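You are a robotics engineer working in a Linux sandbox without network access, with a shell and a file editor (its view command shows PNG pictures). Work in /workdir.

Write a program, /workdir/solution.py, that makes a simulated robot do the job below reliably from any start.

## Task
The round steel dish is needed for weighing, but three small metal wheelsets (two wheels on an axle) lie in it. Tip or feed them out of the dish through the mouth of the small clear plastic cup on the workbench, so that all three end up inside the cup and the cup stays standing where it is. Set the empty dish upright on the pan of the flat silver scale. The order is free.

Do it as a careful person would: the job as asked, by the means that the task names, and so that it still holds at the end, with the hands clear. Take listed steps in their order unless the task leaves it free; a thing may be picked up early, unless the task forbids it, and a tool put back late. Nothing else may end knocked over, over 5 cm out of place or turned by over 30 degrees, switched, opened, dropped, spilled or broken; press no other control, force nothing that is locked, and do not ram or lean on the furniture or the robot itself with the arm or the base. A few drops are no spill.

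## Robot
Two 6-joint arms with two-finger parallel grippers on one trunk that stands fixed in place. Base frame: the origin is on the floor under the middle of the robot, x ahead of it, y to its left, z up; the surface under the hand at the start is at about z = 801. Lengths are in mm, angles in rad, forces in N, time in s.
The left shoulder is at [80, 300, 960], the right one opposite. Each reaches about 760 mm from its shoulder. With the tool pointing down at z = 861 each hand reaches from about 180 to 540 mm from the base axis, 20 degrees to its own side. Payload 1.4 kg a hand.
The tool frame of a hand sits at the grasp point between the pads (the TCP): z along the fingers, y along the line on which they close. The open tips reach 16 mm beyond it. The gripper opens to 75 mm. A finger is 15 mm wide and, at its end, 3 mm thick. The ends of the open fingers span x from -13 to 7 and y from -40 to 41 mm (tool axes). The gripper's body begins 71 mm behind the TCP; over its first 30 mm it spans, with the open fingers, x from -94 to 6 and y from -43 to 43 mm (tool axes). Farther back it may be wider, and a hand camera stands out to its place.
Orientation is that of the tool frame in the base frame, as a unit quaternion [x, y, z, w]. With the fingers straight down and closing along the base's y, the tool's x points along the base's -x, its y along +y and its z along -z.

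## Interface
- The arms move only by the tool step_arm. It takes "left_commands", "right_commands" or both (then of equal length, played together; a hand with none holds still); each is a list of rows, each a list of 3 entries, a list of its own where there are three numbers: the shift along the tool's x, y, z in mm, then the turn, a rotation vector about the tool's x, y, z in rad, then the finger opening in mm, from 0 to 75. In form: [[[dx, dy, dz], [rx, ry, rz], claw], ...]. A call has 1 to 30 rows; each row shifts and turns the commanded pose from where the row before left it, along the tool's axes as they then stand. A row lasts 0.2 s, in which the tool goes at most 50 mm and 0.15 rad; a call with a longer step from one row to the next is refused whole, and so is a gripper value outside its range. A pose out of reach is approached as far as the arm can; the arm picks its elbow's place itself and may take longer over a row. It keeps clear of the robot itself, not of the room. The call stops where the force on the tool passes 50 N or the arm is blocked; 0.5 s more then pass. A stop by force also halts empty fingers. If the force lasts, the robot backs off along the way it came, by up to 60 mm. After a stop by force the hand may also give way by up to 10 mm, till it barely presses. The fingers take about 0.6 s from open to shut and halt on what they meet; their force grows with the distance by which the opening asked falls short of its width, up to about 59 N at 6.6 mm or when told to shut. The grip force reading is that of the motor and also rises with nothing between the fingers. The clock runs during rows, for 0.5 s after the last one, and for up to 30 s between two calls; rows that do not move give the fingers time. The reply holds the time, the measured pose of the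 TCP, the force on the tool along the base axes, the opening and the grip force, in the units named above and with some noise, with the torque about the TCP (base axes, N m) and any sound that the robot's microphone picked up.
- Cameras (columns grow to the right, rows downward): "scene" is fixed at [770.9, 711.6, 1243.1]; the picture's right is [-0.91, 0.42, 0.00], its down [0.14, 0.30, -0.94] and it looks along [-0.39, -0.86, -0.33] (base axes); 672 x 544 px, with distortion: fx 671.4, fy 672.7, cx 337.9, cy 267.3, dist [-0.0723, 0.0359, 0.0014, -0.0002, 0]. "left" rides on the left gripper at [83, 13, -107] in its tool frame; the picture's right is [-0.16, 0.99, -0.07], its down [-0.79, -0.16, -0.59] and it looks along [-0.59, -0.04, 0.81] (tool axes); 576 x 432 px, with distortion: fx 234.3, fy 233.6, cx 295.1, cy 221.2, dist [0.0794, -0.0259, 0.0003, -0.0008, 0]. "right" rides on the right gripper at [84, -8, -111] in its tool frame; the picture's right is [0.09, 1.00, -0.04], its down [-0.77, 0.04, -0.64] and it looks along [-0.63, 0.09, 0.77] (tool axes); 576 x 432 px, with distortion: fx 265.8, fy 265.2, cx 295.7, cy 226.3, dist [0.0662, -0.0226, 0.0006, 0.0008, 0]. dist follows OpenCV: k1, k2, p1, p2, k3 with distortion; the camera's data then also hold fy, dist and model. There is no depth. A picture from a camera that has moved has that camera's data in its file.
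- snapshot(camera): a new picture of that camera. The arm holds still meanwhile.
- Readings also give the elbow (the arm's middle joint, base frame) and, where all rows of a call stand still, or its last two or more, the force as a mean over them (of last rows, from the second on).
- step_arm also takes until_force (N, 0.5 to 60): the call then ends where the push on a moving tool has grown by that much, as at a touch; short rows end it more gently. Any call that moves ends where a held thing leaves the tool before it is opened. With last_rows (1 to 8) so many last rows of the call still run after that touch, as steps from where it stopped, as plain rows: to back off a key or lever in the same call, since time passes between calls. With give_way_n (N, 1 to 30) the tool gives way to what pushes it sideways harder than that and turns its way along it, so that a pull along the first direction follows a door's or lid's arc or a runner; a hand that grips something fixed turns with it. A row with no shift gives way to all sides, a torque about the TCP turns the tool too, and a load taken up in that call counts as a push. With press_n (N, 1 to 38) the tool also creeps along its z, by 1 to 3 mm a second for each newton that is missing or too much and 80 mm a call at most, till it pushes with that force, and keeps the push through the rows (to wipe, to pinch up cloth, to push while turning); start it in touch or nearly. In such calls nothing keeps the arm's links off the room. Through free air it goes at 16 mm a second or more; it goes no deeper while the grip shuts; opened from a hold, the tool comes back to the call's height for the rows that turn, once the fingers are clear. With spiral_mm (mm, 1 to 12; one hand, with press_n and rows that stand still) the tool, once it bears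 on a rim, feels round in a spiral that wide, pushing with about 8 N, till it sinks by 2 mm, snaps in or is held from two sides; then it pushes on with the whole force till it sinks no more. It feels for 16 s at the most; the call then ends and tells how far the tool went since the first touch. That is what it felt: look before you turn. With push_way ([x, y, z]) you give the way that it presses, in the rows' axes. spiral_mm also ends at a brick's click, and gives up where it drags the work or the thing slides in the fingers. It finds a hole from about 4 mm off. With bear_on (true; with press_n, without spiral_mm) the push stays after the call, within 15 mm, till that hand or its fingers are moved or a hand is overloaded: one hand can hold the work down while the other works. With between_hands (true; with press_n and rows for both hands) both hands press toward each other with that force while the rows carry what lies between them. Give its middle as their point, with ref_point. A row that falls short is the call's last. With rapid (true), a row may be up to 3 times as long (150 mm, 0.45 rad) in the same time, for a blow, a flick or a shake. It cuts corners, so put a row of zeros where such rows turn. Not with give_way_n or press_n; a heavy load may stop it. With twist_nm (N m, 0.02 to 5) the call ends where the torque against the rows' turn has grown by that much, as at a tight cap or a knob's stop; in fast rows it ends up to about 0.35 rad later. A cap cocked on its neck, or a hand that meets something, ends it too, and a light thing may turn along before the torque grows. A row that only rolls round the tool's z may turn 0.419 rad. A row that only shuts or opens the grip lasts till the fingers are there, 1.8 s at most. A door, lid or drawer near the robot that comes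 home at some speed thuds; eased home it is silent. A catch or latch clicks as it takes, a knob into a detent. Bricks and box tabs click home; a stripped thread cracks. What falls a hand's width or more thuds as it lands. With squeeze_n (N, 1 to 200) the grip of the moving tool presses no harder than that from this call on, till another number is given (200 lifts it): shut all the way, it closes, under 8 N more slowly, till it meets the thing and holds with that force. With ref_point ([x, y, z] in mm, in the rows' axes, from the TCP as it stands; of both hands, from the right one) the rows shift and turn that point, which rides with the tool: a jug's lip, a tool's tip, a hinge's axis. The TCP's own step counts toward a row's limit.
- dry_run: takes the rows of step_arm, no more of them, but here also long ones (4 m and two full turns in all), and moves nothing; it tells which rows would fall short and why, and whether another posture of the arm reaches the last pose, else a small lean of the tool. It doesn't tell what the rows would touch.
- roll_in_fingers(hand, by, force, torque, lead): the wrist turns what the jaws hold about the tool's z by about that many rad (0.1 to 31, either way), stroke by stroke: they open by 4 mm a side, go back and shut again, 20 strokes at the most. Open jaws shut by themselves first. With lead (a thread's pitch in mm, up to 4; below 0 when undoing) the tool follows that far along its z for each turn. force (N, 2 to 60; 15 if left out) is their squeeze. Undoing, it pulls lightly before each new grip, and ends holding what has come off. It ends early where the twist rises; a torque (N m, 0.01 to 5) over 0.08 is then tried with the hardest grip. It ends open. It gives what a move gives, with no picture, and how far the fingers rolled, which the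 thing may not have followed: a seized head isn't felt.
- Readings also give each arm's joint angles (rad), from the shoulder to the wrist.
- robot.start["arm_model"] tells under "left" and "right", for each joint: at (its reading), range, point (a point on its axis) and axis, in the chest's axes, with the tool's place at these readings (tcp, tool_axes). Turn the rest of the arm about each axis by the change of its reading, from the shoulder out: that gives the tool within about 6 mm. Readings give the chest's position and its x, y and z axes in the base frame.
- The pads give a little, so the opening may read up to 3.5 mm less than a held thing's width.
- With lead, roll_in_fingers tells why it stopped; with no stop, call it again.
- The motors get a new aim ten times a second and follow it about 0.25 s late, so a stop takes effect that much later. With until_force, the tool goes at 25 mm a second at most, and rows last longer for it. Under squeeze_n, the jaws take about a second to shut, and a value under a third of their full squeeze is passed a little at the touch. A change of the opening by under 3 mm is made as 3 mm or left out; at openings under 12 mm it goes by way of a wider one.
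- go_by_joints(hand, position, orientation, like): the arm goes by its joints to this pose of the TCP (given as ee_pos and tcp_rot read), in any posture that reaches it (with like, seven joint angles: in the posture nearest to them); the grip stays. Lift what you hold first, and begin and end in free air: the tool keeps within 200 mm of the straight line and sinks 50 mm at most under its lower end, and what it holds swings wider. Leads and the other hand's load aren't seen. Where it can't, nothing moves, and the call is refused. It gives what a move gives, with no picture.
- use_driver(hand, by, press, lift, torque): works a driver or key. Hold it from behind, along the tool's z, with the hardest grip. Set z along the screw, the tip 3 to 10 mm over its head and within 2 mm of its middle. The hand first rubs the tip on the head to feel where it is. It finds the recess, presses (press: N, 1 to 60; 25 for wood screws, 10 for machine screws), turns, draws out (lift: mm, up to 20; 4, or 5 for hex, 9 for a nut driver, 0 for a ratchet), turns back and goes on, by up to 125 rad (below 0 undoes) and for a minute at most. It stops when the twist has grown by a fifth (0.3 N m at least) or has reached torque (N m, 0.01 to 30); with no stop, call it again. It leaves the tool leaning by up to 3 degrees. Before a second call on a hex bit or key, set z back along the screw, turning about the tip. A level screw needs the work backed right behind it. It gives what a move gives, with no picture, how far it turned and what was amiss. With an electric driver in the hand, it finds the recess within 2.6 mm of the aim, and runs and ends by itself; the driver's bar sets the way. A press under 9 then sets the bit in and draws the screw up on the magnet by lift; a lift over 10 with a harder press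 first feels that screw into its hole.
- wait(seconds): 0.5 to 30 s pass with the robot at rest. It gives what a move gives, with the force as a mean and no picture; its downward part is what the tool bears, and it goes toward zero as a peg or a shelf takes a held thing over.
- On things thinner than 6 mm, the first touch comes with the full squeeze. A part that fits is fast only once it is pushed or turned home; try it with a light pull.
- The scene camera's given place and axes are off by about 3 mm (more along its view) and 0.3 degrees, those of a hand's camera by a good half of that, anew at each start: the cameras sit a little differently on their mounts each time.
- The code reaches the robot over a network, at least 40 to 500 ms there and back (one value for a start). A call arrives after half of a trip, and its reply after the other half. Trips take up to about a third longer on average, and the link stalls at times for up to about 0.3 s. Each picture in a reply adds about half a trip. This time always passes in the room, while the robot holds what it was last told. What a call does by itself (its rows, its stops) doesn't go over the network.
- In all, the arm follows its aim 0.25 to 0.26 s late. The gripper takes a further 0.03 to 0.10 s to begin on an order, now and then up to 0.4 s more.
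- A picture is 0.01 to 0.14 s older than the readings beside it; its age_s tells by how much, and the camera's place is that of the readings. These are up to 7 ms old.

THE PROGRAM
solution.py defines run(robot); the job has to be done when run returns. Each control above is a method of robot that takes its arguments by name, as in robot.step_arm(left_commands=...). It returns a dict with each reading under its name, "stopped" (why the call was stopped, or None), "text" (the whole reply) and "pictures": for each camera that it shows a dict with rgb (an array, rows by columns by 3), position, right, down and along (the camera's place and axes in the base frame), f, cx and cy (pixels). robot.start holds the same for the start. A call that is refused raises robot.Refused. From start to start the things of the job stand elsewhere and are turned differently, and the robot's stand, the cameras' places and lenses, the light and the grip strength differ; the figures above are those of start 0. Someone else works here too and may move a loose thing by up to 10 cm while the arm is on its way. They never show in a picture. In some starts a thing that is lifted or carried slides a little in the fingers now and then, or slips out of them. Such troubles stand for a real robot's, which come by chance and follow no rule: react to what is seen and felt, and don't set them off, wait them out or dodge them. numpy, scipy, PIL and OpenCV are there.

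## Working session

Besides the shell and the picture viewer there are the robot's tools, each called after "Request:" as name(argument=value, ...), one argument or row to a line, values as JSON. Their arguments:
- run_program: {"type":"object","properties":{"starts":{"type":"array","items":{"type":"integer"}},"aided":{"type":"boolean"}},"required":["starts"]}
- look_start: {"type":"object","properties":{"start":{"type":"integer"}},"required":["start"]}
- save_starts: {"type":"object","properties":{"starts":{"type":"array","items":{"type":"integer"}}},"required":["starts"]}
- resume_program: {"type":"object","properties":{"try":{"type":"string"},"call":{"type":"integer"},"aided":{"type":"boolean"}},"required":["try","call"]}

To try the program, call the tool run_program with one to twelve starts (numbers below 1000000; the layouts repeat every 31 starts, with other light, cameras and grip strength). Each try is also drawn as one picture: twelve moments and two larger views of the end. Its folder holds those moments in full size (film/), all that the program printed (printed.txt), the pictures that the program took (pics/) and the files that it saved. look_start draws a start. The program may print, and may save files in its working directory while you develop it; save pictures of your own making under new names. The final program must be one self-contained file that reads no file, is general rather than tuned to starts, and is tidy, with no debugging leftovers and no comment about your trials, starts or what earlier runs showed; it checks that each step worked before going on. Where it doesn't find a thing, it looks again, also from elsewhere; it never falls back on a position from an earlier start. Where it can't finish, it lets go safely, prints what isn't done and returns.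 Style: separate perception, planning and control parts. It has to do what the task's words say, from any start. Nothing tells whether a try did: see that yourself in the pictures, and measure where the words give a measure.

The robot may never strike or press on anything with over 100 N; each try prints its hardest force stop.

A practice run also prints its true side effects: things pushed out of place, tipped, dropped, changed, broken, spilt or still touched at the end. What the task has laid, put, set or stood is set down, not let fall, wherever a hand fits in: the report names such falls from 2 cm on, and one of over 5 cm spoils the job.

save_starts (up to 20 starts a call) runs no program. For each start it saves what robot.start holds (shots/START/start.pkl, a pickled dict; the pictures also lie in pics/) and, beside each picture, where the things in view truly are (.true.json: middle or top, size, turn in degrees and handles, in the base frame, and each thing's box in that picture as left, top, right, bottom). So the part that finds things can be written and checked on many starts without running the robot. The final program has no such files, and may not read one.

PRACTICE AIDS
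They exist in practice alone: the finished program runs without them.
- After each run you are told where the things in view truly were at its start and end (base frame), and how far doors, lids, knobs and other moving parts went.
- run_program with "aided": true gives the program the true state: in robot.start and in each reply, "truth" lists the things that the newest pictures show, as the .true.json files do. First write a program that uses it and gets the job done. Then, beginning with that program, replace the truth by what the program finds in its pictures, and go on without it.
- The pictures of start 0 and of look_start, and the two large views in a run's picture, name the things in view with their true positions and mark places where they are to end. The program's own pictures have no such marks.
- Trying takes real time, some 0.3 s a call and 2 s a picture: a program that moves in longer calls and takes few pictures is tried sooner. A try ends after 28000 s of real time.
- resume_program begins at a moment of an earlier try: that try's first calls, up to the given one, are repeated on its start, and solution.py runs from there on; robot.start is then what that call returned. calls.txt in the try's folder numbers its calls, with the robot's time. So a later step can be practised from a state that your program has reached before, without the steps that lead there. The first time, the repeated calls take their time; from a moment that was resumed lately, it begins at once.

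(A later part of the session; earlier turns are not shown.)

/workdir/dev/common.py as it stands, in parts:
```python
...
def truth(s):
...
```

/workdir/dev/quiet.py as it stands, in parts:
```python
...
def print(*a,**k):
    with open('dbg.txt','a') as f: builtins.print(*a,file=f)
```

```bash
cd /workdir && cat dev/build.sh dev/hook.py dev/lg.sh dev/show.py dev/ed.py dev/P.py; ls runs dev
```

```text
#!/bin/sh
cd /workdir; cat src/p[0-9].py > solution.py
[ "$1" = final ] || cat dev/hook.py >> solution.py
python -c "import ast;ast.parse(open('solution.py').read())"


# ---- dev hooks ----
import pickle, time, sys, traceback
np.set_printoptions(precision=1, suppress=True, linewidth=200)
LOG = []
CALLS = [0]
def dbg(*a):
    with open('dbg.txt', 'a') as f: print(*a, file=f)
def who():
    return '<'.join(f.name for f in traceback.extract_stack()[::-1][2:5] if f.name not in ('run', '_run', 'w'))
def hook(owner, name, after):
    old = getattr(owner, name) if owner else globals()[name]
    def w(*a, **k):
        r = old(*a, **k); after(r, *a, **k); return r
    setattr(owner, name, w) if owner else globals().__setitem__(name, w)
def fp(p): return None if p is None else f'{p.foot} s{p.size:.3f} yaw{np.degrees(p.yaw):.0f} lean{np.degrees(p.lean)} sc{p.score:.2f}'
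hook(Arm, 'play', lambda r, s, *a, **k: dbg('  ', s.side[0], f'c{CALLS[0]}', f"t{s.reply['clock']:.0f}", who(), s.tip, 'err', s.tip - s.aim, 'tilt%.0f' % np.degrees(np.arccos(-s.axes[2, 2])), 'F', np.round(s.reply[s.side + '_contact_force']), 'gap', s.gap, '' if r else 'STOP ' + str(s.reply['stopped']) + str([v for k, v in s.reply.items() if 'out of reach' in k]), *[f'SOUND {v}' for k, v in s.reply.items() if ('sound' in k or 'heard' in k) and v]))
hook(Lookout, 'find', lambda r, s, arm, view, model, *a, **k: (dbg('find', model.name, fp(r)), LOG[-1].setdefault('fits', []).append((model.name, r and r.__dict__))))
hook(None, 'scan_all_sizes', lambda r, *a: dbg('scan_all', fp(r)))
hook(None, 'scan', lambda r, v, m, *a: len(a) > 1 and dbg('scan', m.name, fp(r)))
hook(None, 'find_wheelsets', lambda r, v, fl, reach, *a: (dbg('wheelsets', *[f'{w.centre[:2]} y{np.degrees(w.yaw):.0f} {w.score * 1000:.0f};' for w in r[:4]]), LOG[-1].setdefault('floors', []).append((fl.__dict__, reach))))
hook(None, 'plan_carry', lambda r, *a: dbg('plan_carry', r))
class Spy:
    def __init__(s, r): s.r = r; s.start = r.start; s.Refused = r.Refused; s.last = r.start
    def step_arm(s, **k):
        CALLS[0] += 1; s.last = s.r.step_arm(**k); return s.last
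    def wait(s, **k):
        CALLS[0] += 1; s.last = s.r.wait(**k); return s.last
    def snapshot(s, camera):
        CALLS[0] += 1; r = s.r.snapshot(camera=camera)
        p = dict(r['pictures'][camera]); p['rgb'] = cv2.imencode('.png', p['rgb'])[1]
        LOG.append(dict(cam=camera, tag=who(), call=CALLS[0], pictures={camera: p}, truth=r.get('truth', []), read={k: v for k, v in s.last.items() if k not in ('truth', 'pictures', 'arm_model')}))
        short = {'spare wheelset': 'w', 'mixing cup': 'cup', 'steel parts dish': 'dish', 'kitchen scale': 'scale'}
        dbg('PIC', len(LOG) - 1, camera, f'c{CALLS[0]}', who(), *[short[t['name']] + str([int(x) for x in t['centre']]).replace(' ', '') + (f"^{t['tilt']}" if t['tilt'] else '') for t in r.get('truth', []) if t['name'] in short])
        return r
_run = run
def run(robot):
    t = time.process_time()
    try: _run(Spy(robot))
    except Exception: dbg(traceback.format_exc()); raise
    finally: pickle.dump(LOG, open('log.pkl', 'wb')); dbg('cpu', time.process_time() - t)
#!/bin/sh
# lg.sh run from-pattern nlines
sed -n "/$2/,\$p" /workdir/runs/$1/dbg.txt | head -${3:-40} | sed -E 's/ F \[[^]]*\]//; s/ t[0-9]+ / /; s/line<//; s/nudge<//; s/view<//; s/ s[01]\.[0-9]+//; s/ yaw-?0 / /; s/  +/ /g; s/\[ /[/g' | cut -c1-${4:-150}
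from P import *
import sys
def load(run):
    L=pickle.load(open(glob.glob(f'/workdir/runs/*{run}/log.pkl')[-1],'rb'))
    for l in L: pic(l)['rgb']=cv2.imdecode(pic(l)['rgb'],1)
    return L
MODELS={m.name:m for m in(Dish,Cup,Scale)}
def over(l,i=''):
    v=view(l);im=v.rgb.copy()
    for n,p in l.get('fits',[]):
        if p:
            p=Pose(**p);uv,_=trace(v,MODELS[n].outline(p.local(v.origin)),p)
            for q in uv[:60 if n=='cup' else None:2]:cv2.circle(im,tuple((q*16).round().astype(int)),10,(255,0,0),-1,cv2.LINE_AA,4)
    cv2.putText(im,f"{i} {l['tag']}",(3,16),0,.55,(255,255,0));return im
if __name__=='__main__':
    A=[]
    for a in sys.argv[1:]:
        if 'start' in a:L=load(a)
        else:A.append(over(L[int(a)],a))
    mont(A,'/tmp/a.png',min(3,len(A)),.9)
def sub(f,*pairs):
    p=f'/workdir/src/{f}.py';s=open(p).read()
    for a,b in zip(pairs[::2],pairs[1::2]):
        if isinstance(a,tuple):
            i=s.index(a[0]);j=s.index(a[1],i+1) if a[1] else len(s);s=s[:i]+b+s[j:]
        else:
            assert a in s,a
            s=s.replace(a,b)
    open(p,'w').write(s)
from common import *
from mont import mont
from cam import crop,Cam
from cal import size,tool
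import time
for f in('p0','p1','p2'):
    if os.path.exists(f'/workdir/src/{f}.py'): exec(compile(open(f'/workdir/src/{f}.py').read(),f'/workdir/src/{f}.py','exec'))
np.set_printoptions(precision=1,suppress=True,linewidth=170)
def view(l):
    v=View(pic(l),None if l['cam']=='scene' else tool(l));v.rgb=pic(l)['rgb'];return v
NAMES={Dish:'steel parts dish',Cup:'mixing cup',Scale:'kitchen scale'}
def tpose(T,M):
    t=T[NAMES[M]];return Pose(np.array([*t['centre'][:2],T['mixing cup']['foot_top_z'][0]]),size(T),np.radians(t['yaw']+90) if M is Scale else 0.)
def draw(v,M,pose,px=330,text=''):
    o=M.outline(pose.local(v.origin));uv,_=trace(v,o,pose)
    c=(uv.max(0)+uv.min(0))/2;r=min((uv.max(0)-uv.min(0)).max()*.62,400);k=px/2/r
    A=np.array([[k,0,px/2-k*c[0]],[0,k,px/2-k*c[1]]]);im=cv2.warpAffine(v.rgb,A,(px,px),flags=cv2.INTER_CUBIC)
    for p in uv*k+A[:,2]:cv2.circle(im,tuple((p*16).round().astype(int)),14,(255,0,0),-1,cv2.LINE_AA,4)
    cv2.putText(im,text,(3,14),0,.45,(255,255,0));return im
dev:
P.py
base0.py
base1.py
build.sh
cal.py
cam.py
common.py
e1.py
e2.py
e3.py
ed.py
hook.py
kin.py
lg.sh
mont.py
quiet.py
show.py
t1.py
t10.py
t2.py
t3.py
t4.py
t5.py
t6.py
t7.py
t8.py
t9.py

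runs:
003_start0
004_start0
005_start0
005_start20
006_start1
006_start2
007_start10
007_start12
007_start13
007_start19
007_start28
007_start29
007_start3
007_start4
007_start5
007_start7
007_start8
007_start9
008_start0
008_start5
009_start10
010_start0
010_start3
011_start10
```

View /workdir/start0/pics/000_scene.png

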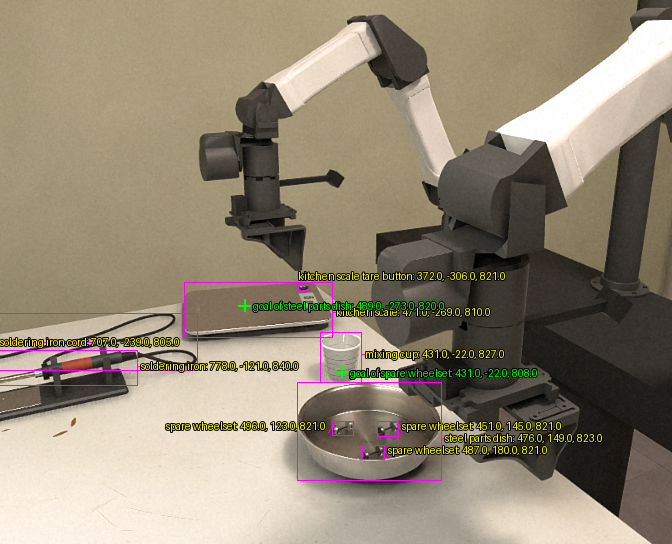

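```bash
cd /workdir && dev/lg.sh 010_start0 'PIC 0' 75 170; cat dev/common.py; cat dev/e3.py | head -60
```

```text
PIC 0 scene c5 scene<overviews<sightings w[487,180,821] cup[431,-22,827] w[496,123,821] w[451,145,821] dish[476,149,823] scale[471,-269,810]
scan_all [479.9 154.4 806.2] lean[0. -0.] sc0.83
 l c6 travel<inspect [467.3 158.5 962.7] err [0.6 -0.5 2.7] tilt10 gap 75.0 
PIC 1 left c7 inspect w[487,180,821] cup[431,-22,827] w[496,123,821] w[451,145,821] dish[476,149,823] scale[471,-269,810]
find dish [474.4 145.7 802.6] lean[-1. -4.6] sc0.91
 l c8 travel<inspect [494.8 139.6 903.5] err [1.2 1. 5.8] tilt5 gap 75.0 
PIC 2 left c9 inspect w[487,180,821] cup[431,-22,827] w[496,123,821] w[451,145,821] dish[476,149,823] scale[471,-269,810]
find dish [484.1 151.2 802.3] lean[-3.6 -3.3] sc0.94
PIC 3 scene c10 scene<overviews<sightings w[487,180,821] cup[431,-22,827] w[496,123,821] w[451,145,821] dish[476,149,823] scale[471,-269,810]
scan cup [391.2 -368.9 805.8] lean[0. -0.] sc0.33
 l c11 travel<rise [493.3 138.8 958.2] err [-0.4 0.2 -8.8] tilt12 gap 75.0 
 l c12 travel<park [261.9 410.8 980.1] err [0.2 0.7 0.1] tilt1 gap 75.0 
PIC 4 scene c13 scene<overviews<sightings w[487,180,821] cup[431,-22,827] w[496,123,821] w[451,145,821] dish[476,149,823] scale[471,-269,810]
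scan cup [433.9 -17.8 805.5] lean[0. -0.] sc0.72
 l c14 travel<inspect [450.8 -32.2 900.9] err [0.4 -0.2 5.4] tilt15 gap 75.0 
PIC 5 left c15 inspect<feed_wheelsets w[487,180,821] cup[431,-22,827] w[496,123,821] w[451,145,821] dish[476,149,823] scale[471,-269,810]
find cup [434.5 -31.5 808.7] lean[-1.8 -4.5] sc0.79
 l c16 travel<inspect [500.9 145. 891.1] err [-1. 0. -6.2] tilt6 gap 75.0 
PIC 6 left c17 inspect<feed_wheelsets w[487,180,821] cup[431,-22,827] w[496,123,821] w[451,145,821] dish[476,149,823] scale[471,-269,810]
find dish [482.6 150.8 802.9] lean[-4.1 -3.6] sc0.95
wheelsets [493.1 180.3] y10 96; [453.1 145.6] y5 63; [499.2 122.9] y0 53;
 l c18 travel<pick [498.9 181.4 855.6] err [-1.5 -0.2 -5.1] tilt14 gap 55.0 
PIC 7 left c19 pick<feed_wheelsets w[487,180,821] cup[431,-22,827] w[496,123,821] w[451,145,821] dish[476,149,823] scale[471,-269,810]
find dish [478.2 141.8 806.2] lean[1. -2.9] sc0.92
wheelsets [488. 173.5] y10 125; [449.5 138.1] y5 91; [497.8 116.2] y10 58;
 l c20 travel<pick [495. 176.3 860.7] err [-0.3 1.5 -0. ] tilt15 gap 25.0 
 l c21 nudge [494.2 175.4 835.2] err [1.6 1.1 4.2] tilt15 gap 25.0 
 l c22 nudge [494. 174.6 826.8] err [1.7 0.4 5.9] tilt15 gap 25.0 
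 l c23 nudge [492.9 175. 821.5] err [2.3 0.3 5.7] tilt14 gap 25.0 
 l c24 nudge [492.8 175.2 820.7] err [2.9 0.3 8.7] tilt14 gap 25.0 
 l c25 nudge [492.8 174.9 820.5] err [2.9 -0. 10.9] tilt14 gap 24.8 
 l c26 pick [494. 172.4 820.9] err [4.1 -2.5 6.3] tilt15 gap 10.4 
 l c27 pick [488.2 174.9 887.4] err [-1.7 0. -8.4] tilt13 gap 10.4 
 l c28 travel<release [437.2 -30. 893.3] err [0.5 3.5 3. ] tilt22 gap 10.4 
PIC 8 left c29 release<feed_wheelsets w[436,-11,888]^12 cup[431,-22,827] w[496,123,821] w[451,145,821] dish[476,149,823] scale[471,-269,810]
find cup [424.8 -35.8 810.1] lean[-2.1 -4.5] sc0.69
 l c30 travel<release [427.8 -34.4 884.6] err [0.8 3.4 -7.1] tilt21 gap 10.4 
PIC 9 left c31 release<feed_wheelsets w[427,-15,879]^11 cup[431,-22,827] w[496,123,821] w[451,145,821] dish[476,149,823] scale[471,-269,810]
find cup [425.3 -35.9 811. ] lean[-2.1 -4.5] sc0.69
 l c32 nudge [426.8 -37. 868.2] err [2.6 1.9 5.2] tilt21 gap 10.4 
 l c33 nudge [426.2 -37.7 869.7] err [1.1 2.3 2.7] tilt21 gap 10.4 
 l c34 nudge [427.6 -38.8 870.9] err [1.2 1.4 3. ] tilt21 gap 10.4 
 l c35 nudge [425.3 -36.5 851. ] err [0.9 1.2 5.3] tilt20 gap 10.4 
 l c36 nudge [426.8 -37.6 854.7] err [0.5 1.2 3.6] tilt20 gap 10.4 
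PIC 10 left c37 release<feed_wheelsets w[426,-19,851]^11 cup[431,-22,827] w[496,123,821] w[451,145,821] dish[476,149,823] scale[471,-269,810]
find cup [425.6 -35.6 810. ] lean[-2.1 -4.2] sc0.73
 l c38 release<feed_wheelsets [426.9 -37.6 854.6] err [0.7 1.2 3.4] tilt20 gap 16.4 
 l c39 release [426.9 -37.3 875.2] err [0.6 1.4 -1. ] tilt20 gap 16.4 
 l c40 release [427.5 -37.2 905.3] err [1.3 1.6 -0.9] tilt20 gap 16.4 
 l c41 travel<inspect [441. -47.7 899.4] err [0.1 1.9 -0.6] tilt16 gap 16.4 
PIC 11 left c42 inspect<release w[430,-15,811]^60 cup[431,-23,827] w[496,123,821] w[451,145,821] dish[476,149,823] scale[471,-269,810]
find cup [428.9 -34.8 810. ] lean[-2. -4.7] sc0.83
 l c43 travel<inspect [496.3 134.6 895. ] err [0.5 -0.5 -6.2] tilt6 gap 74.8 
PIC 12 left c44 inspect<feed_wheelsets w[430,-15,811]^60 cup[431,-23,827] w[496,123,821] w[451,145,821] dish[476,149,823] scale[471,-269,810]
find dish [482.3 141. 804.8] lean[1.2 -2.4] sc0.92
wheelsets [453.6 138.8] y5 79; [498.2 115.4] y5 57; [480.8 132.7] y95 19;
 l c45 travel<pick [459.3 142. 857.3] err [-1.8 2.6 -5.3] tilt13 gap 55.6 
PIC 13 left c46 pick<feed_wheelsets w[430,-15,811]^60 cup[431,-23,827] w[496,123,821] w[451,145,821] dish[476,149,823] scale[471,-269,810]
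find dish [473.5 138.2 806.5] lean[0.9 -4.2] sc0.92
wheelsets [450.9 135.2] y5 126; [496.2 112.5] y5 51; [413.9 121.6] y105 15; [530.1 156.3] y120 13;
 l c47 travel<pick [457.1 137.7 858.8] err [-1.2 1.9 -3.7] tilt15 gap 35.8 
 l c48 nudge [457.8 136.8 838.1] err [2.3 1.2 6.5] tilt15 gap 25.2 
 l c49 nudge [456.2 137.3 824.4] err [1.9 2. 5.1] tilt15 gap 25.2 
 l c50 nudge [458.1 135.8 828.1] err [0.9 2.4 2.1] tilt15 gap 25.2 
 l c51 nudge [457.9 135.9 824.3] err [3.3 1.3 5.5] tilt15 gap 25.2 
 l c52 nudge [457.8 135.7 821.9] err [3.5 1. 6.8] tilt15 gap 25.2 
 l c53 nudge [457.9 135.7 821.2] err [3.6 1. 8.6] tilt15 gap 25.2 
 l c54 nudge [457.9 135.7 821. ] err [3.7 1. 10.9] tilt15 gap 25.2 
 l c55 pick [458. 134.6 821.4] err [3.8 -0.1 6.3] tilt15 gap 10.4 
 l c56 pick [452.3 137.9 887.9] err [-1.9 3.2 -8.2] tilt13 gap 10.4 
 l c57 travel<release [430.7 -33.5 894.5] err [-0.4 3.3 2.9] tilt22 gap 10.4 
PIC 14 left c58 release<feed_wheelsets w[430,-15,811]^60 cup[431,-23,827] w[496,123,821] w[428,-14,889]^22 dish[476,149,823] scale[471,-269,810]
find cup [424.8 -36.1 810.6] lean[-2. -4.6] sc0.70
 l c59 nudge [425.7 -36. 864.5] err [1.9 2.1 4.3] tilt22 gap 10.4 
 l c60 nudge [425.8 -37.7 867.6] err [0.7 2.5 1.8] tilt22 gap 10.4 
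import json,pickle,numpy as np,glob
def truth(s):
    T={}
    for c in ['scene','left','right']:
        for t in json.load(open(f'/workdir/shots/{s}/pics/000_{c}.true.json'))['things']:
            n=t['name']
            if n=='spare wheelset':
                L=T.setdefault(n,[])
                if not any(x['centre']==t['centre'] for x in L): L.append(t)
            else: T.setdefault(n,t)
    return T
def start(s): return pickle.load(open(f'/workdir/shots/{s}/start.pkl','rb'))
import os,re
def datasets(pat='/workdir/runs/00[67]_start*'):
    for d in sorted(glob.glob(pat),key=lambda d:int(d.split('start')[-1])):
        yield int(d.split('start')[-1]),pickle.load(open(d+'/log.pkl','rb'))
def pic(l): return l['pictures'][l['cam']]
def run(robot):
    L=Arm(robot,'left');Rr=Arm(robot,'right')
    rng=np.random.default_rng(int(robot.start['pictures']['scene']['position'][0]*10)%100000)
    for A in (L,Rr):
        if A.p[2]<960: A.go(np.r_[A.p[:2],960])
        A.park()
    r=snap(robot,'scene','parked')
    tr=robot.start['truth']+r['truth']
    T={t['name']:t for t in tr}
    dish=np.array(T['steel parts dish']['centre']);cup=np.array(T['mixing cup']['centre']);z0,top=T['mixing cup']['foot_top_z'];pan=np.array(T['kitchen scale pan']['top'])
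    def look(A,P,g,tag):
        if P is None:return
        A.travel(*P,g=g,hold=1);return snap(robot,A.side,tag,A)
    look(L,L.pose(L.polar(370,-0.3,960)),0,'survey')
    look(L,L.pose(L.polar(410,-0.6,960),roll=-0.9),0,'survey')
    u=np.array([np.cos(L.az(dish)),np.sin(L.az(dish)),0])
    r=look(L,L.pose(np.r_[dish[:2],z0+130]),75,'dish_hi')
    r=look(L,L.pose(np.r_[dish[:2],z0+70]+u*25),75,'dish_lo')
    W=[t for t in r['truth'] if t['name']=='spare wheelset']
    for w in W[:3]:
        look(L,L.pose(np.r_[w['centre'][:2],z0+58],np.radians(w['yaw']+90)),[28,40,75][rng.integers(3)],'wheel')
    L.travel(*L.pose(np.r_[dish[:2],z0+100]))
    look(L,L.pose(np.r_[cup[:2],top+80],tilt0=0.1),11,'cup_hi')
    look(L,L.pose(np.r_[cup[:2],top+40],tilt0=0.25),11,'cup_mid')
    look(L,L.pose(np.r_[cup[:2],top+22],tilt0=0.25),11,'cup_lo')
    L.travel(*L.pose(np.r_[cup[:2],top+80],tilt0=0.25))
    L.park()
    look(Rr,Rr.pose(Rr.polar(370,-0.2,960)),0,'survey')
    look(Rr,Rr.pose(Rr.polar(410,-0.4,960),roll=1.1),0,'survey')
    look(Rr,Rr.pose(pan+[0,0,90],roll=1.4,tilt0=0.3),0,'scale')
    rad=T['steel parts dish']['size'][1]/2-3
    for flip in (1,-1):
        P=rimpose(dish,z0+43+60,rad,Rr.az(dish)+np.pi,flip,0.0,0)
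        for k in range(20):
            if Rr.ok(*P):break
            P=(P[0]-10*np.array([np.cos(Rr.az(dish)),np.sin(Rr.az(dish)),0]),P[1])
        if flip==-1: Rr.travel(*Rr.pose(P[0]+[0,0,10]))
        look(Rr,P,30,'rim')
    pickle.dump(dict(log=LOG,truth=T,wheels=W),open('log.pkl','wb'))
```

```bash
cd /workdir && dev/lg.sh 010_start0 'scan scale' 75 190; cat runs/011_start10/printed.txt | head -30
```

```text
scan scale [486.3 -66. 806.2] yaw-28 lean[0. 0.] sc0.38
 l c101 travel<rise [495. 135.2 959.2] err [1.3 0.9 -7.8] tilt13 gap 75.0 
 l c102 travel<park [262.3 411.2 978.9] err [0.6 1.1 -1.1] tilt1 gap 75.0 
 r c103 travel<overviews [468. -174.5 971.9] err [-2.7 -1.4 1.9] tilt9 gap 75.0 
PIC 24 right c104 overviews<sightings w[429,-24,811]^43 cup[432,-24,827] w[428,-21,812]^41 w[437,-31,811]^122 dish[476,149,823] scale[471,-269,810]
scan scale [487.4 -271.4 800.4] yaw-11 lean[-1.4 1.7] sc0.47
 r c105 travel<overviews [402.8 -10.9 972.5] err [-1.3 -0.5 2.5] tilt12 gap 75.0 
PIC 25 right c106 overviews<sightings w[429,-24,811]^43 cup[432,-24,827] w[428,-21,812]^41 w[437,-31,811]^122 dish[476,149,823] scale[471,-269,810]
scan scale [419.1 335.3 807.5] yaw3 lean[0.4 -1.4] sc0.42
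 r c107 travel<overviews [492. -117. 969.2] err [-0.8 0.1 -0.8] tilt11 gap 75.0 
PIC 26 right c108 overviews<sightings w[429,-24,811]^43 cup[432,-24,827] w[428,-21,812]^41 w[437,-31,811]^122 dish[476,149,823] scale[471,-269,810]
scan scale [436.3 126.6 812.9] yaw-1 lean[-2.3 -3.1] sc0.41
 r c109 travel<overviews [422.7 70.1 967.1] err [0.5 -2.7 -2.9] tilt18 gap 75.0 
PIC 27 right c110 overviews<sightings w[429,-24,811]^43 cup[432,-24,827] w[428,-21,812]^41 w[437,-31,811]^122 dish[476,149,823] scale[471,-269,810]
scan scale [453.4 124.3 798.2] yaw37 lean[-1. 2.1] sc0.40
 r c111 travel<overviews [489.4 -342.1 963.4] err [1.7 1. -6.6] tilt8 gap 75.0 
PIC 28 right c112 overviews<sightings w[429,-24,811]^43 cup[432,-24,827] w[428,-21,812]^41 w[437,-31,811]^122 dish[476,149,823] scale[471,-269,810]
scan scale [486.1 -288.4 795.6] yaw-8 lean[1.9 4.2] sc0.50
 r c113 travel<inspect [467.5 -289.4 950.3] err [-0.1 -0.5 -5.3] tilt4 gap 75.0 
PIC 29 right c114 inspect<weigh_dish w[429,-24,811]^43 cup[432,-24,827] w[428,-21,812]^41 w[437,-31,811]^122 dish[476,149,823] scale[471,-269,810]
find scale [472.7 -269.4 797.6] yaw-10 lean[-2.1 -0.4] sc0.64
plan_carry RimGrip(offset=0, flip=1, tilt=0.15)
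 r c115 travel<inspect [450.8 -22.8 903.9] err [-0.9 -0.9 3.8] tilt10 gap 75.0 
PIC 30 right c116 inspect<carry w[429,-24,811]^43 cup[432,-24,827] w[428,-21,812]^41 w[437,-31,811]^122 dish[476,149,823] scale[471,-269,810]
find cup [435.3 -21.1 803.2] lean[-1.2 -1.3] sc0.87
 r c117 travel<inspect [479.7 145.4 902.7] err [0.3 -2.5 4.1] tilt34 gap 75.0 
PIC 31 right c118 inspect<carry w[429,-24,811]^43 cup[432,-24,827] w[428,-21,812]^41 w[437,-31,811]^122 dish[476,149,823] scale[471,-269,810]
find dish [477.1 156.3 805.9] lean[-0.9 -1.7] sc0.96
plan_carry RimGrip(offset=0, flip=1, tilt=0.15)
 r c119 travel<carry [426.6 92.3 886.3] err [0.2 -3.3 -7.9] tilt21 gap 24.4 
PIC 32 right c120 carry<weigh_dish w[429,-24,811]^43 cup[432,-24,827] w[428,-21,812]^41 w[437,-31,811]^122 dish[476,149,823] scale[471,-269,810]
find dish [474.5 157.1 804.4] lean[0.2 -1.7] sc0.96
 r c121 nudge [422.7 94.4 856.9] err [0.5 -2.1 -5.7] tilt23 gap 24.4 
PIC 33 right c122 carry<weigh_dish w[429,-24,811]^43 cup[432,-24,827] w[428,-21,812]^41 w[437,-31,811]^122 dish[476,149,823] scale[471,-269,810]
find dish [475.1 157.4 805.4] lean[-0.4 -2. ] sc0.94
 r c123 nudge [426.6 101. 839.9] err [-0.9 -4.7 1.2] tilt23 gap 24.4 
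 r c124 nudge [432.7 110.6 832.3] err [1.1 -2.9 2.4] tilt24 gap 24.4 
 r c125 nudge [426.8 106. 823.6] err [0.1 -2.4 -9.6] tilt24 gap 24.4 
 r c126 nudge [427.4 105.2 827.8] err [-2.8 -4.3 -14.3] tilt23 gap 24.4 
 r c127 nudge [429.2 107.5 830.9] err [0.7 0.2 3.6] tilt23 gap 24.4 
 r c128 carry<weigh_dish [428.7 106.2 830.5] err [0.2 -1. 3.2] tilt23 gap 4.6 
PIC 34 right c129 carry<weigh_dish w[429,-24,811]^43 cup[432,-24,827] w[428,-21,812]^41 w[437,-31,811]^122 dish[472,151,825]^3 scale[471,-269,810]
find dish [470.9 159.7 805.6] lean[-0.3 -4.1] sc0.94
 r c130 carry [416.8 92. 845.3] err [-11.8 -15.3 -30.5] tilt18 gap 4.4 
PIC 35 right c131 carry<weigh_dish w[429,-24,811]^43 cup[432,-24,827] w[428,-21,812]^41 w[437,-31,811]^122 dish[459,136,832]^4 scale[471,-269,810]
find dish [459.1 145.6 820.3] lean[-4.3 -0.6] sc0.93
 r c133 carry<weigh_dish [405.6 -278.8 862.4] err [-17.2 -1.7 -16. ] tilt20 gap 4.4 
PIC 36 right c134 carry<weigh_dish w[429,-24,811]^43 cup[432,-24,827] w[428,-21,812]^41 w[437,-31,811]^122 dish[470,-273,856]^1 scale[471,-269,810]
find dish [472.8 -270.5 836.1] lean[-2.3 0.4] sc0.94
find scale [474.5 -264.5 800.6] yaw-11 lean[-2.2 -1.8] sc0.50
PIC 37 scene c135 scene<carry<weigh_dish w[429,-24,811]^43 cup[432,-24,827] w[428,-21,812]^41 w[437,-31,811]^122 dish[470,-273,856]^1 scale[471,-269,810]
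 r c136 nudge [420.7 -277. 847.9] err [-16. -1.3 -7.2] tilt19 gap 4.4 
 r c137 nudge [418.5 -276.9 849.4] err [-8.1 0.3 -5.2] tilt18 gap 4.4 
 r c138 nudge [419.1 -277.4 850.7] err [-6.1 0.7 -0.9] tilt17 gap 4.4 
 r c139 nudge [419.5 -277.2 851.6] err [-6.2 1. -0. ] tilt17 gap 4.4 
 r c140 nudge [420.2 -277.5 852.8] err [-4.1 1.1 2.4] tilt16 gap 4.4 
 r c141 nudge [420. -277.3 852.2] err [1.3 1.9 8.5] tilt16 gap 4.4 
 r c142 nudge [420. -277.5 851.3] err [1.3 1.7 10.1] tilt16 gap 4.4 
PIC 38 right c143 carry<weigh_dish w[429,-24,811]^43 cup[432,-24,827] w[428,-21,812]^41 w[437,-31,811]^122 dish[485,-271,844]^4 scale[471,-269,810]
 r c144 carry [419.9 -277.5 850.7] err [1.2 1.7 5.5] tilt16 gap 23.6 
 r c145 carry [403.3 -285.3 880.4] err [-2.6 0.1 -6.8] tilt15 gap 23.6 
 r c146 carry [404.1 -285.2 910.4] err [-1.8 0.1 -6.8] tilt15 gap 23.6 
 r c147 travel<inspect [455.4 -264.8 961.3] err [-0.6 1.4 0.6] tilt5 gap 23.6 
PIC 39 right c148 inspect<weigh_dish w[429,-24,811]^43 cup[432,-24,827] w[428,-21,812]^41 w[437,-31,811]^122 dish[484,-271,841] scale[471,-269,810]
find scale [475.1 -269.6 797.4] yaw-11 lean[-2.5 -0.2] sc0.64
find dish [488.7 -279.2 814.4] lean[0.2 -0.9] sc0.86
 r c149 travel<park [263. -410.3 978.6] err [1.2 0.2 -1.4] tilt1 gap 23.6 
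cpu 36.97102297599999
{'stopped': None, 'every row is in reach': '', 'pictures': {}}
park 2.2 [1.2 0.2 2.2] [0.1 0.5 0.2]
anchor 3.3 [ 0.1 -0.5 -0.2] [-0.1  0.8  0.2]
clock: 3.3
left_ee_pos: [261.4, 409.3, 995.8]
left_tcp_rot: [-0.249, 0.969, 0.001, -0.007]
left_contact_force: [2.6, 0.6, 1.4]
left_moment: [0.03, 0.05, 0.01]
left_finger_gap: 75.0
left_grip_force: 0. ['stopped', 'text', 'clock', 'chest position', 'chest axes', 'truth', 'pictures']
travel 5.8 [-1.4  2.1  4.2] [-0.2  0.   0.5]
offset 7.6 [-13.1   6.1   9.1] [-0.4  2.7  0. ]
anchor 8.5 [-0.4  2.9  1.1] [-0.1  0.1 -0.1]
rest 9.4 [-0.5  2.9  1.3] [-0.1  0.1 -0.1]
up 10.6 [-1.4  1.9 -1.9] [-0.1  0.3 -0.2]
down 11.9 [0.2 2.  1.9] [-0.   0.1 -0.2]
park 15.7 [2.8 1.5 0.2] [-0.   0.1 -0.4]
travel 18.2 [-2.4  0.4  2.9] [-0.2  0.   0.3]
anchor 19.1 [-2.4  0.4  2.9] [-0.2  0.   0.3]
park 22.8 [ 2.6 -0.9 -1.4] [-0.1  0.3 -0.4]
```

```bash
cd /workdir/dev && cat > t11.py <<'E'
from common import *
from cal import size
for s in range(31):
    T=truth(s)
    f=lambda n:[int(x) for x in T[n]['centre'][:2]] if n in T else None
    print(s,'z',T['mixing cup']['foot_top_z'][0],'dish',f('steel parts dish'),'cup',f('mixing cup'),'scale',f('kitchen scale'),int(T['kitchen scale']['yaw']+90),'iron',[ (n[-8:],f(n)) for n in T if 'centre' in T[n] and 'iron' in n] if 1 else '')
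print({n:(T[n] if n!='spare wheelset' else T[n][0]) for n in T})
E
python t11.py; ls ../shots | wc -l
```

```text
0 z 801.0 dish [476, 149] cup [431, -22] scale [471, -269] -12 iron [('ron cord', [707, -239]), ('ing iron', [778, -121])]
1 z 833.0 dish [513, 262] cup [399, 118] scale [488, -169] -1 iron [('ron cord', [731, -178])]
2 z 755.0 dish [461, 206] cup [487, 66] scale [470, -176] 13 iron []
3 z 836.0 dish [550, 208] cup [450, 66] scale [512, -202] -4 iron [('ron cord', [766, -210])]
4 z 801.0 dish [418, 208] cup [504, 93] scale [440, -185] -8 iron [('ron cord', [730, -184])]
5 z 819.0 dish [550, 171] cup [426, 66] scale [520, -270] -3 iron [('ron cord', [777, -234])]
6 z 806.0 dish [407, 181] cup [437, 33] scale [442, -233] 6 iron [('ron cord', [691, -213])]
7 z 750.0 dish [425, 153] cup [441, -24] scale [405, -207] 5 iron []
8 z 723.0 dish [442, 172] cup [386, 51] scale [418, -199] -3 iron [('ron cord', [649, -192]), ('ing iron', [709, -96])]
9 z 840.0 dish [467, 210] cup [452, 35] scale [468, -217] 7 iron [('ron cord', [741, -209]), ('ing iron', [807, -84])]
10 z 720.0 dish [486, 187] cup [384, 103] scale [498, -204] 20 iron []
11 z 814.0 dish [476, 235] cup [480, 105] scale [492, -172] 1 iron [('ron cord', [776, -140])]
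12 z 811.0 dish [459, 97] cup [317, -115] scale [414, -336] -4 iron [('ron cord', [671, -353]), ('ing iron', [733, -240]), ('on stand', [751, -242])]
13 z 752.0 dish [501, 157] cup [416, -17] scale [469, -204] 9 iron []
14 z 808.0 dish [439, 194] cup [451, 36] scale [407, -176] -2 iron [('ron cord', [697, -235])]
15 z 758.0 dish [519, 149] cup [399, 15] scale [472, -229] -6 iron []
16 z 823.0 dish [419, 159] cup [446, -3] scale [430, -250] -1 iron [('ron cord', [691, -268])]
17 z 820.0 dish [465, 127] cup [359, -99] scale [423, -302] 10 iron [('ron cord', [708, -274]), ('ing iron', [761, -162]), ('on stand', [778, -162])]
18 z 835.0 dish [511, 150] cup [450, -4] scale [452, -268] 1 iron [('ron cord', [738, -255]), ('ing iron', [805, -149]), ('on stand', [823, -150])]
19 z 795.0 dish [420, 232] cup [407, 44] scale [453, -203] -4 iron [('ron cord', [707, -185])]
20 z 844.0 dish [517, 180] cup [482, -29] scale [474, -240] -10 iron [('ron cord', [754, -248]), ('ing iron', [817, -117])]
21 z 732.0 dish [500, 220] cup [437, 0] scale [520, -174] -6 iron []
22 z 812.0 dish [508, 163] cup [388, -41] scale [485, -265] 11 iron [('ron cord', [743, -240]), ('ing iron', [808, -121])]
23 z 742.0 dish [460, 173] cup [455, 17] scale [462, -233] -2 iron []
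24 z 800.0 dish [490, 185] cup [420, -23] scale [427, -244] -23 iron [('ron cord', [697, -230]), ('ing iron', [768, -126]), ('on stand', [786, -126])]
25 z 728.0 dish [441, 186] cup [368, 17] scale [461, -196] 0 iron []
26 z 802.0 dish [486, 173] cup [415, -85] scale [486, -245] 12 iron [('ron cord', [754, -258])]
27 z 842.0 dish [448, 201] cup [479, -46] scale [434, -212] 0 iron [('ron cord', [689, -211]), ('ing iron', [754, -108]), ('on stand', [772, -107])]
28 z 715.0 dish [408, 210] cup [360, 110] scale [419, -141] 15 iron []
29 z 810.0 dish [449, 183] cup [529, -52] scale [448, -242] 9 iron [('ron cord', [710, -199])]
30 z 811.0 dish [468, 143] cup [421, 30] scale [476, -247] -3 iron [('ron cord', [757, -269]), ('ing iron', [782, -131]), ('on stand', [800, -130])]
{'spare wheelset': {'name': 'spare wheelset', 'centre': [484.0, 172.0, 832.0], 'size': [12.0, 25.0, 12.0], 'yaw': -91.0, 'tilt': 0, 'foot_top_z': [826.0, 838.0], 'box': [416, 449, 437, 462]}, 'mixing cup': {'name': 'mixing cup', 'centre': [421.0, 30.0, 838.0], 'size': [55.0, 53.0, 53.0], 'yaw': -67.0, 'tilt': 0, 'foot_top_z': [811.0, 864.0], 'box': [346, 360, 391, 404]}, 'steel parts dish': {'name': 'steel parts dish', 'centre': [468.0, 143.0, 833.0], 'size': [158.0, 154.0, 44.0], 'yaw': -91.0, 'tilt': 0, 'foot_top_z': [811.0, 856.0], 'box': [343, 388, 490, 484]}, 'kitchen scale pan': {'name': 'kitchen scale pan', 'top': [495.0, -248.0, 830.0], 'size': [153.0, 147.0], 'yaw': -93.0}, 'kitchen scale tare button': {'name': 'kitchen scale tare button', 'centre': [383.0, -300.0, 831.0], 'handles': [[383.0, -300.0, 833.0]], 'moves': 'slides', 'axis': [0.0, 0.0, -1.0], 'now': -0.0, 'shut_open': [0.0, 2.0], 'box': [228, 315, 240, 320]}, 'kitchen scale': {'name': 'kitchen scale', 'centre': [476.0, -247.0, 821.0], 'size':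 [179.0, 231.0, 19.0], 'yaw': -93.0, 'tilt': 0, 'foot_top_z': [811.0, 830.0], 'box': [108, 311, 299, 390]}, 'soldering iron cord': {'name': 'soldering iron cord', 'centre': [757.0, -269.0, 816.0], 'corners': [[915.0, -283.0, 828.0], [678.0, -135.0, 848.0], [653.0, -279.0, 814.0], [798.0, -347.0, 814.0]], 'top_z': 851.0, 'box': [-2, 380, 128, 433]}, 'motor flywheel': {'name': 'motor flywheel', 'centre': [739.0, 460.0, 858.0], 'handles': [[748.0, 430.0, 858.0]], 'moves': 'turns', 'axis': [0.27, -0.96, 0.0], 'pivot': [740.0, 456.0, 858.0], 'now': 0.0, 'shut_open': [0.0, 360.0]}, 'locomotive chassis': {'name': 'locomotive chassis', 'centre': [741.0, 455.0, 853.0], 'size': [218.0, 38.0, 46.0], 'yaw': -74.0, 'tilt': 0, 'foot_top_z': [831.0, 876.0]}, 'front truck': {'name': 'front truck', 'centre': [721.0, 525.0, 840.0], 'moves': 'turns', 'axis': [0.96, 0.27, 0.0], 'pivot': [722.0, 523.0, 843.0], 'now': -0.0, 'shut_open': [0.0, 4.0]}, 'soldering iron': {'name': 'soldering iron', 'centre': [782.0, -131.0, 851.0], 'size': [195.0, 21.0, 21.0], 'yaw': 2.0, 'tilt': 5, 'foot_top_z': [839.0, 862.0], 'box': [-2, 402, 107, 457]}, 'soldering iron stand': {'name': 'soldering iron stand', 'centre': [800.0, -130.0, 837.0], 'size': [67.0, 193.0, 50.0], 'yaw': -88.0, 'tilt': 0, 'foot_top_z': [811.0, 862.0], 'box': [-2, 402, 109, 502]}, 'wedge foam cradle': {'name': 'wedge foam cradle', 'centre': [791.0, 502.0, 838.0], 'corners': [[880.0, 360.0, 812.0], [794.0, 671.0, 812.0], [710.0, 649.0, 812.0], [797.0, 336.0, 812.0]], 'top_z': 875.0}}
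40
```

```bash
cd /workdir/dev && python show.py 010_start0 10 11 32 35 36 39 && python - <<'E'
from common import *
import os
for s in sorted(map(int,os.listdir('../shots'))):
    T=truth(s); print(s,[w['tilt'] for w in T.get('spare wheelset',[])],end='; ')
E
```

```text
0 [0, 0, 0]; 1 [0, 0, 0]; 2 [0, 0, 0]; 3 [0, 0, 0]; 4 [0, 0, 0]; 5 [0, 0, 0]; 6 [0, 0, 0]; 7 [0, 0, 0]; 8 [0, 0, 0]; 9 [0, 0, 0]; 10 [0, 0, 0]; 11 [0, 0, 0]; 12 [0, 0, 0]; 13 [0, 0, 0]; 14 [0, 0, 0]; 15 [0, 0, 0]; 16 [0, 0, 0]; 17 [0, 0, 0]; 18 [0, 0, 0]; 19 [0, 0, 0]; 20 [0, 0, 0]; 21 [0, 0, 0]; 22 [0, 0, 0]; 23 [0, 0, 0]; 24 [0, 0, 0]; 25 [0, 0, 0]; 26 [0, 0, 0]; 27 [0, 0, 0]; 28 [0, 0, 0]; 29 [0, 0, 0]; 30 [0, 0, 0]; 31 [0, 0, 0]; 32 [0, 0, 0]; 33 [0, 0, 0]; 34 [0, 0, 0]; 35 [0, 0, 0]; 36 [0, 0, 0]; 37 [0, 0, 0]; 38 [0, 0, 0]; 39 [0, 0, 0]; 
```

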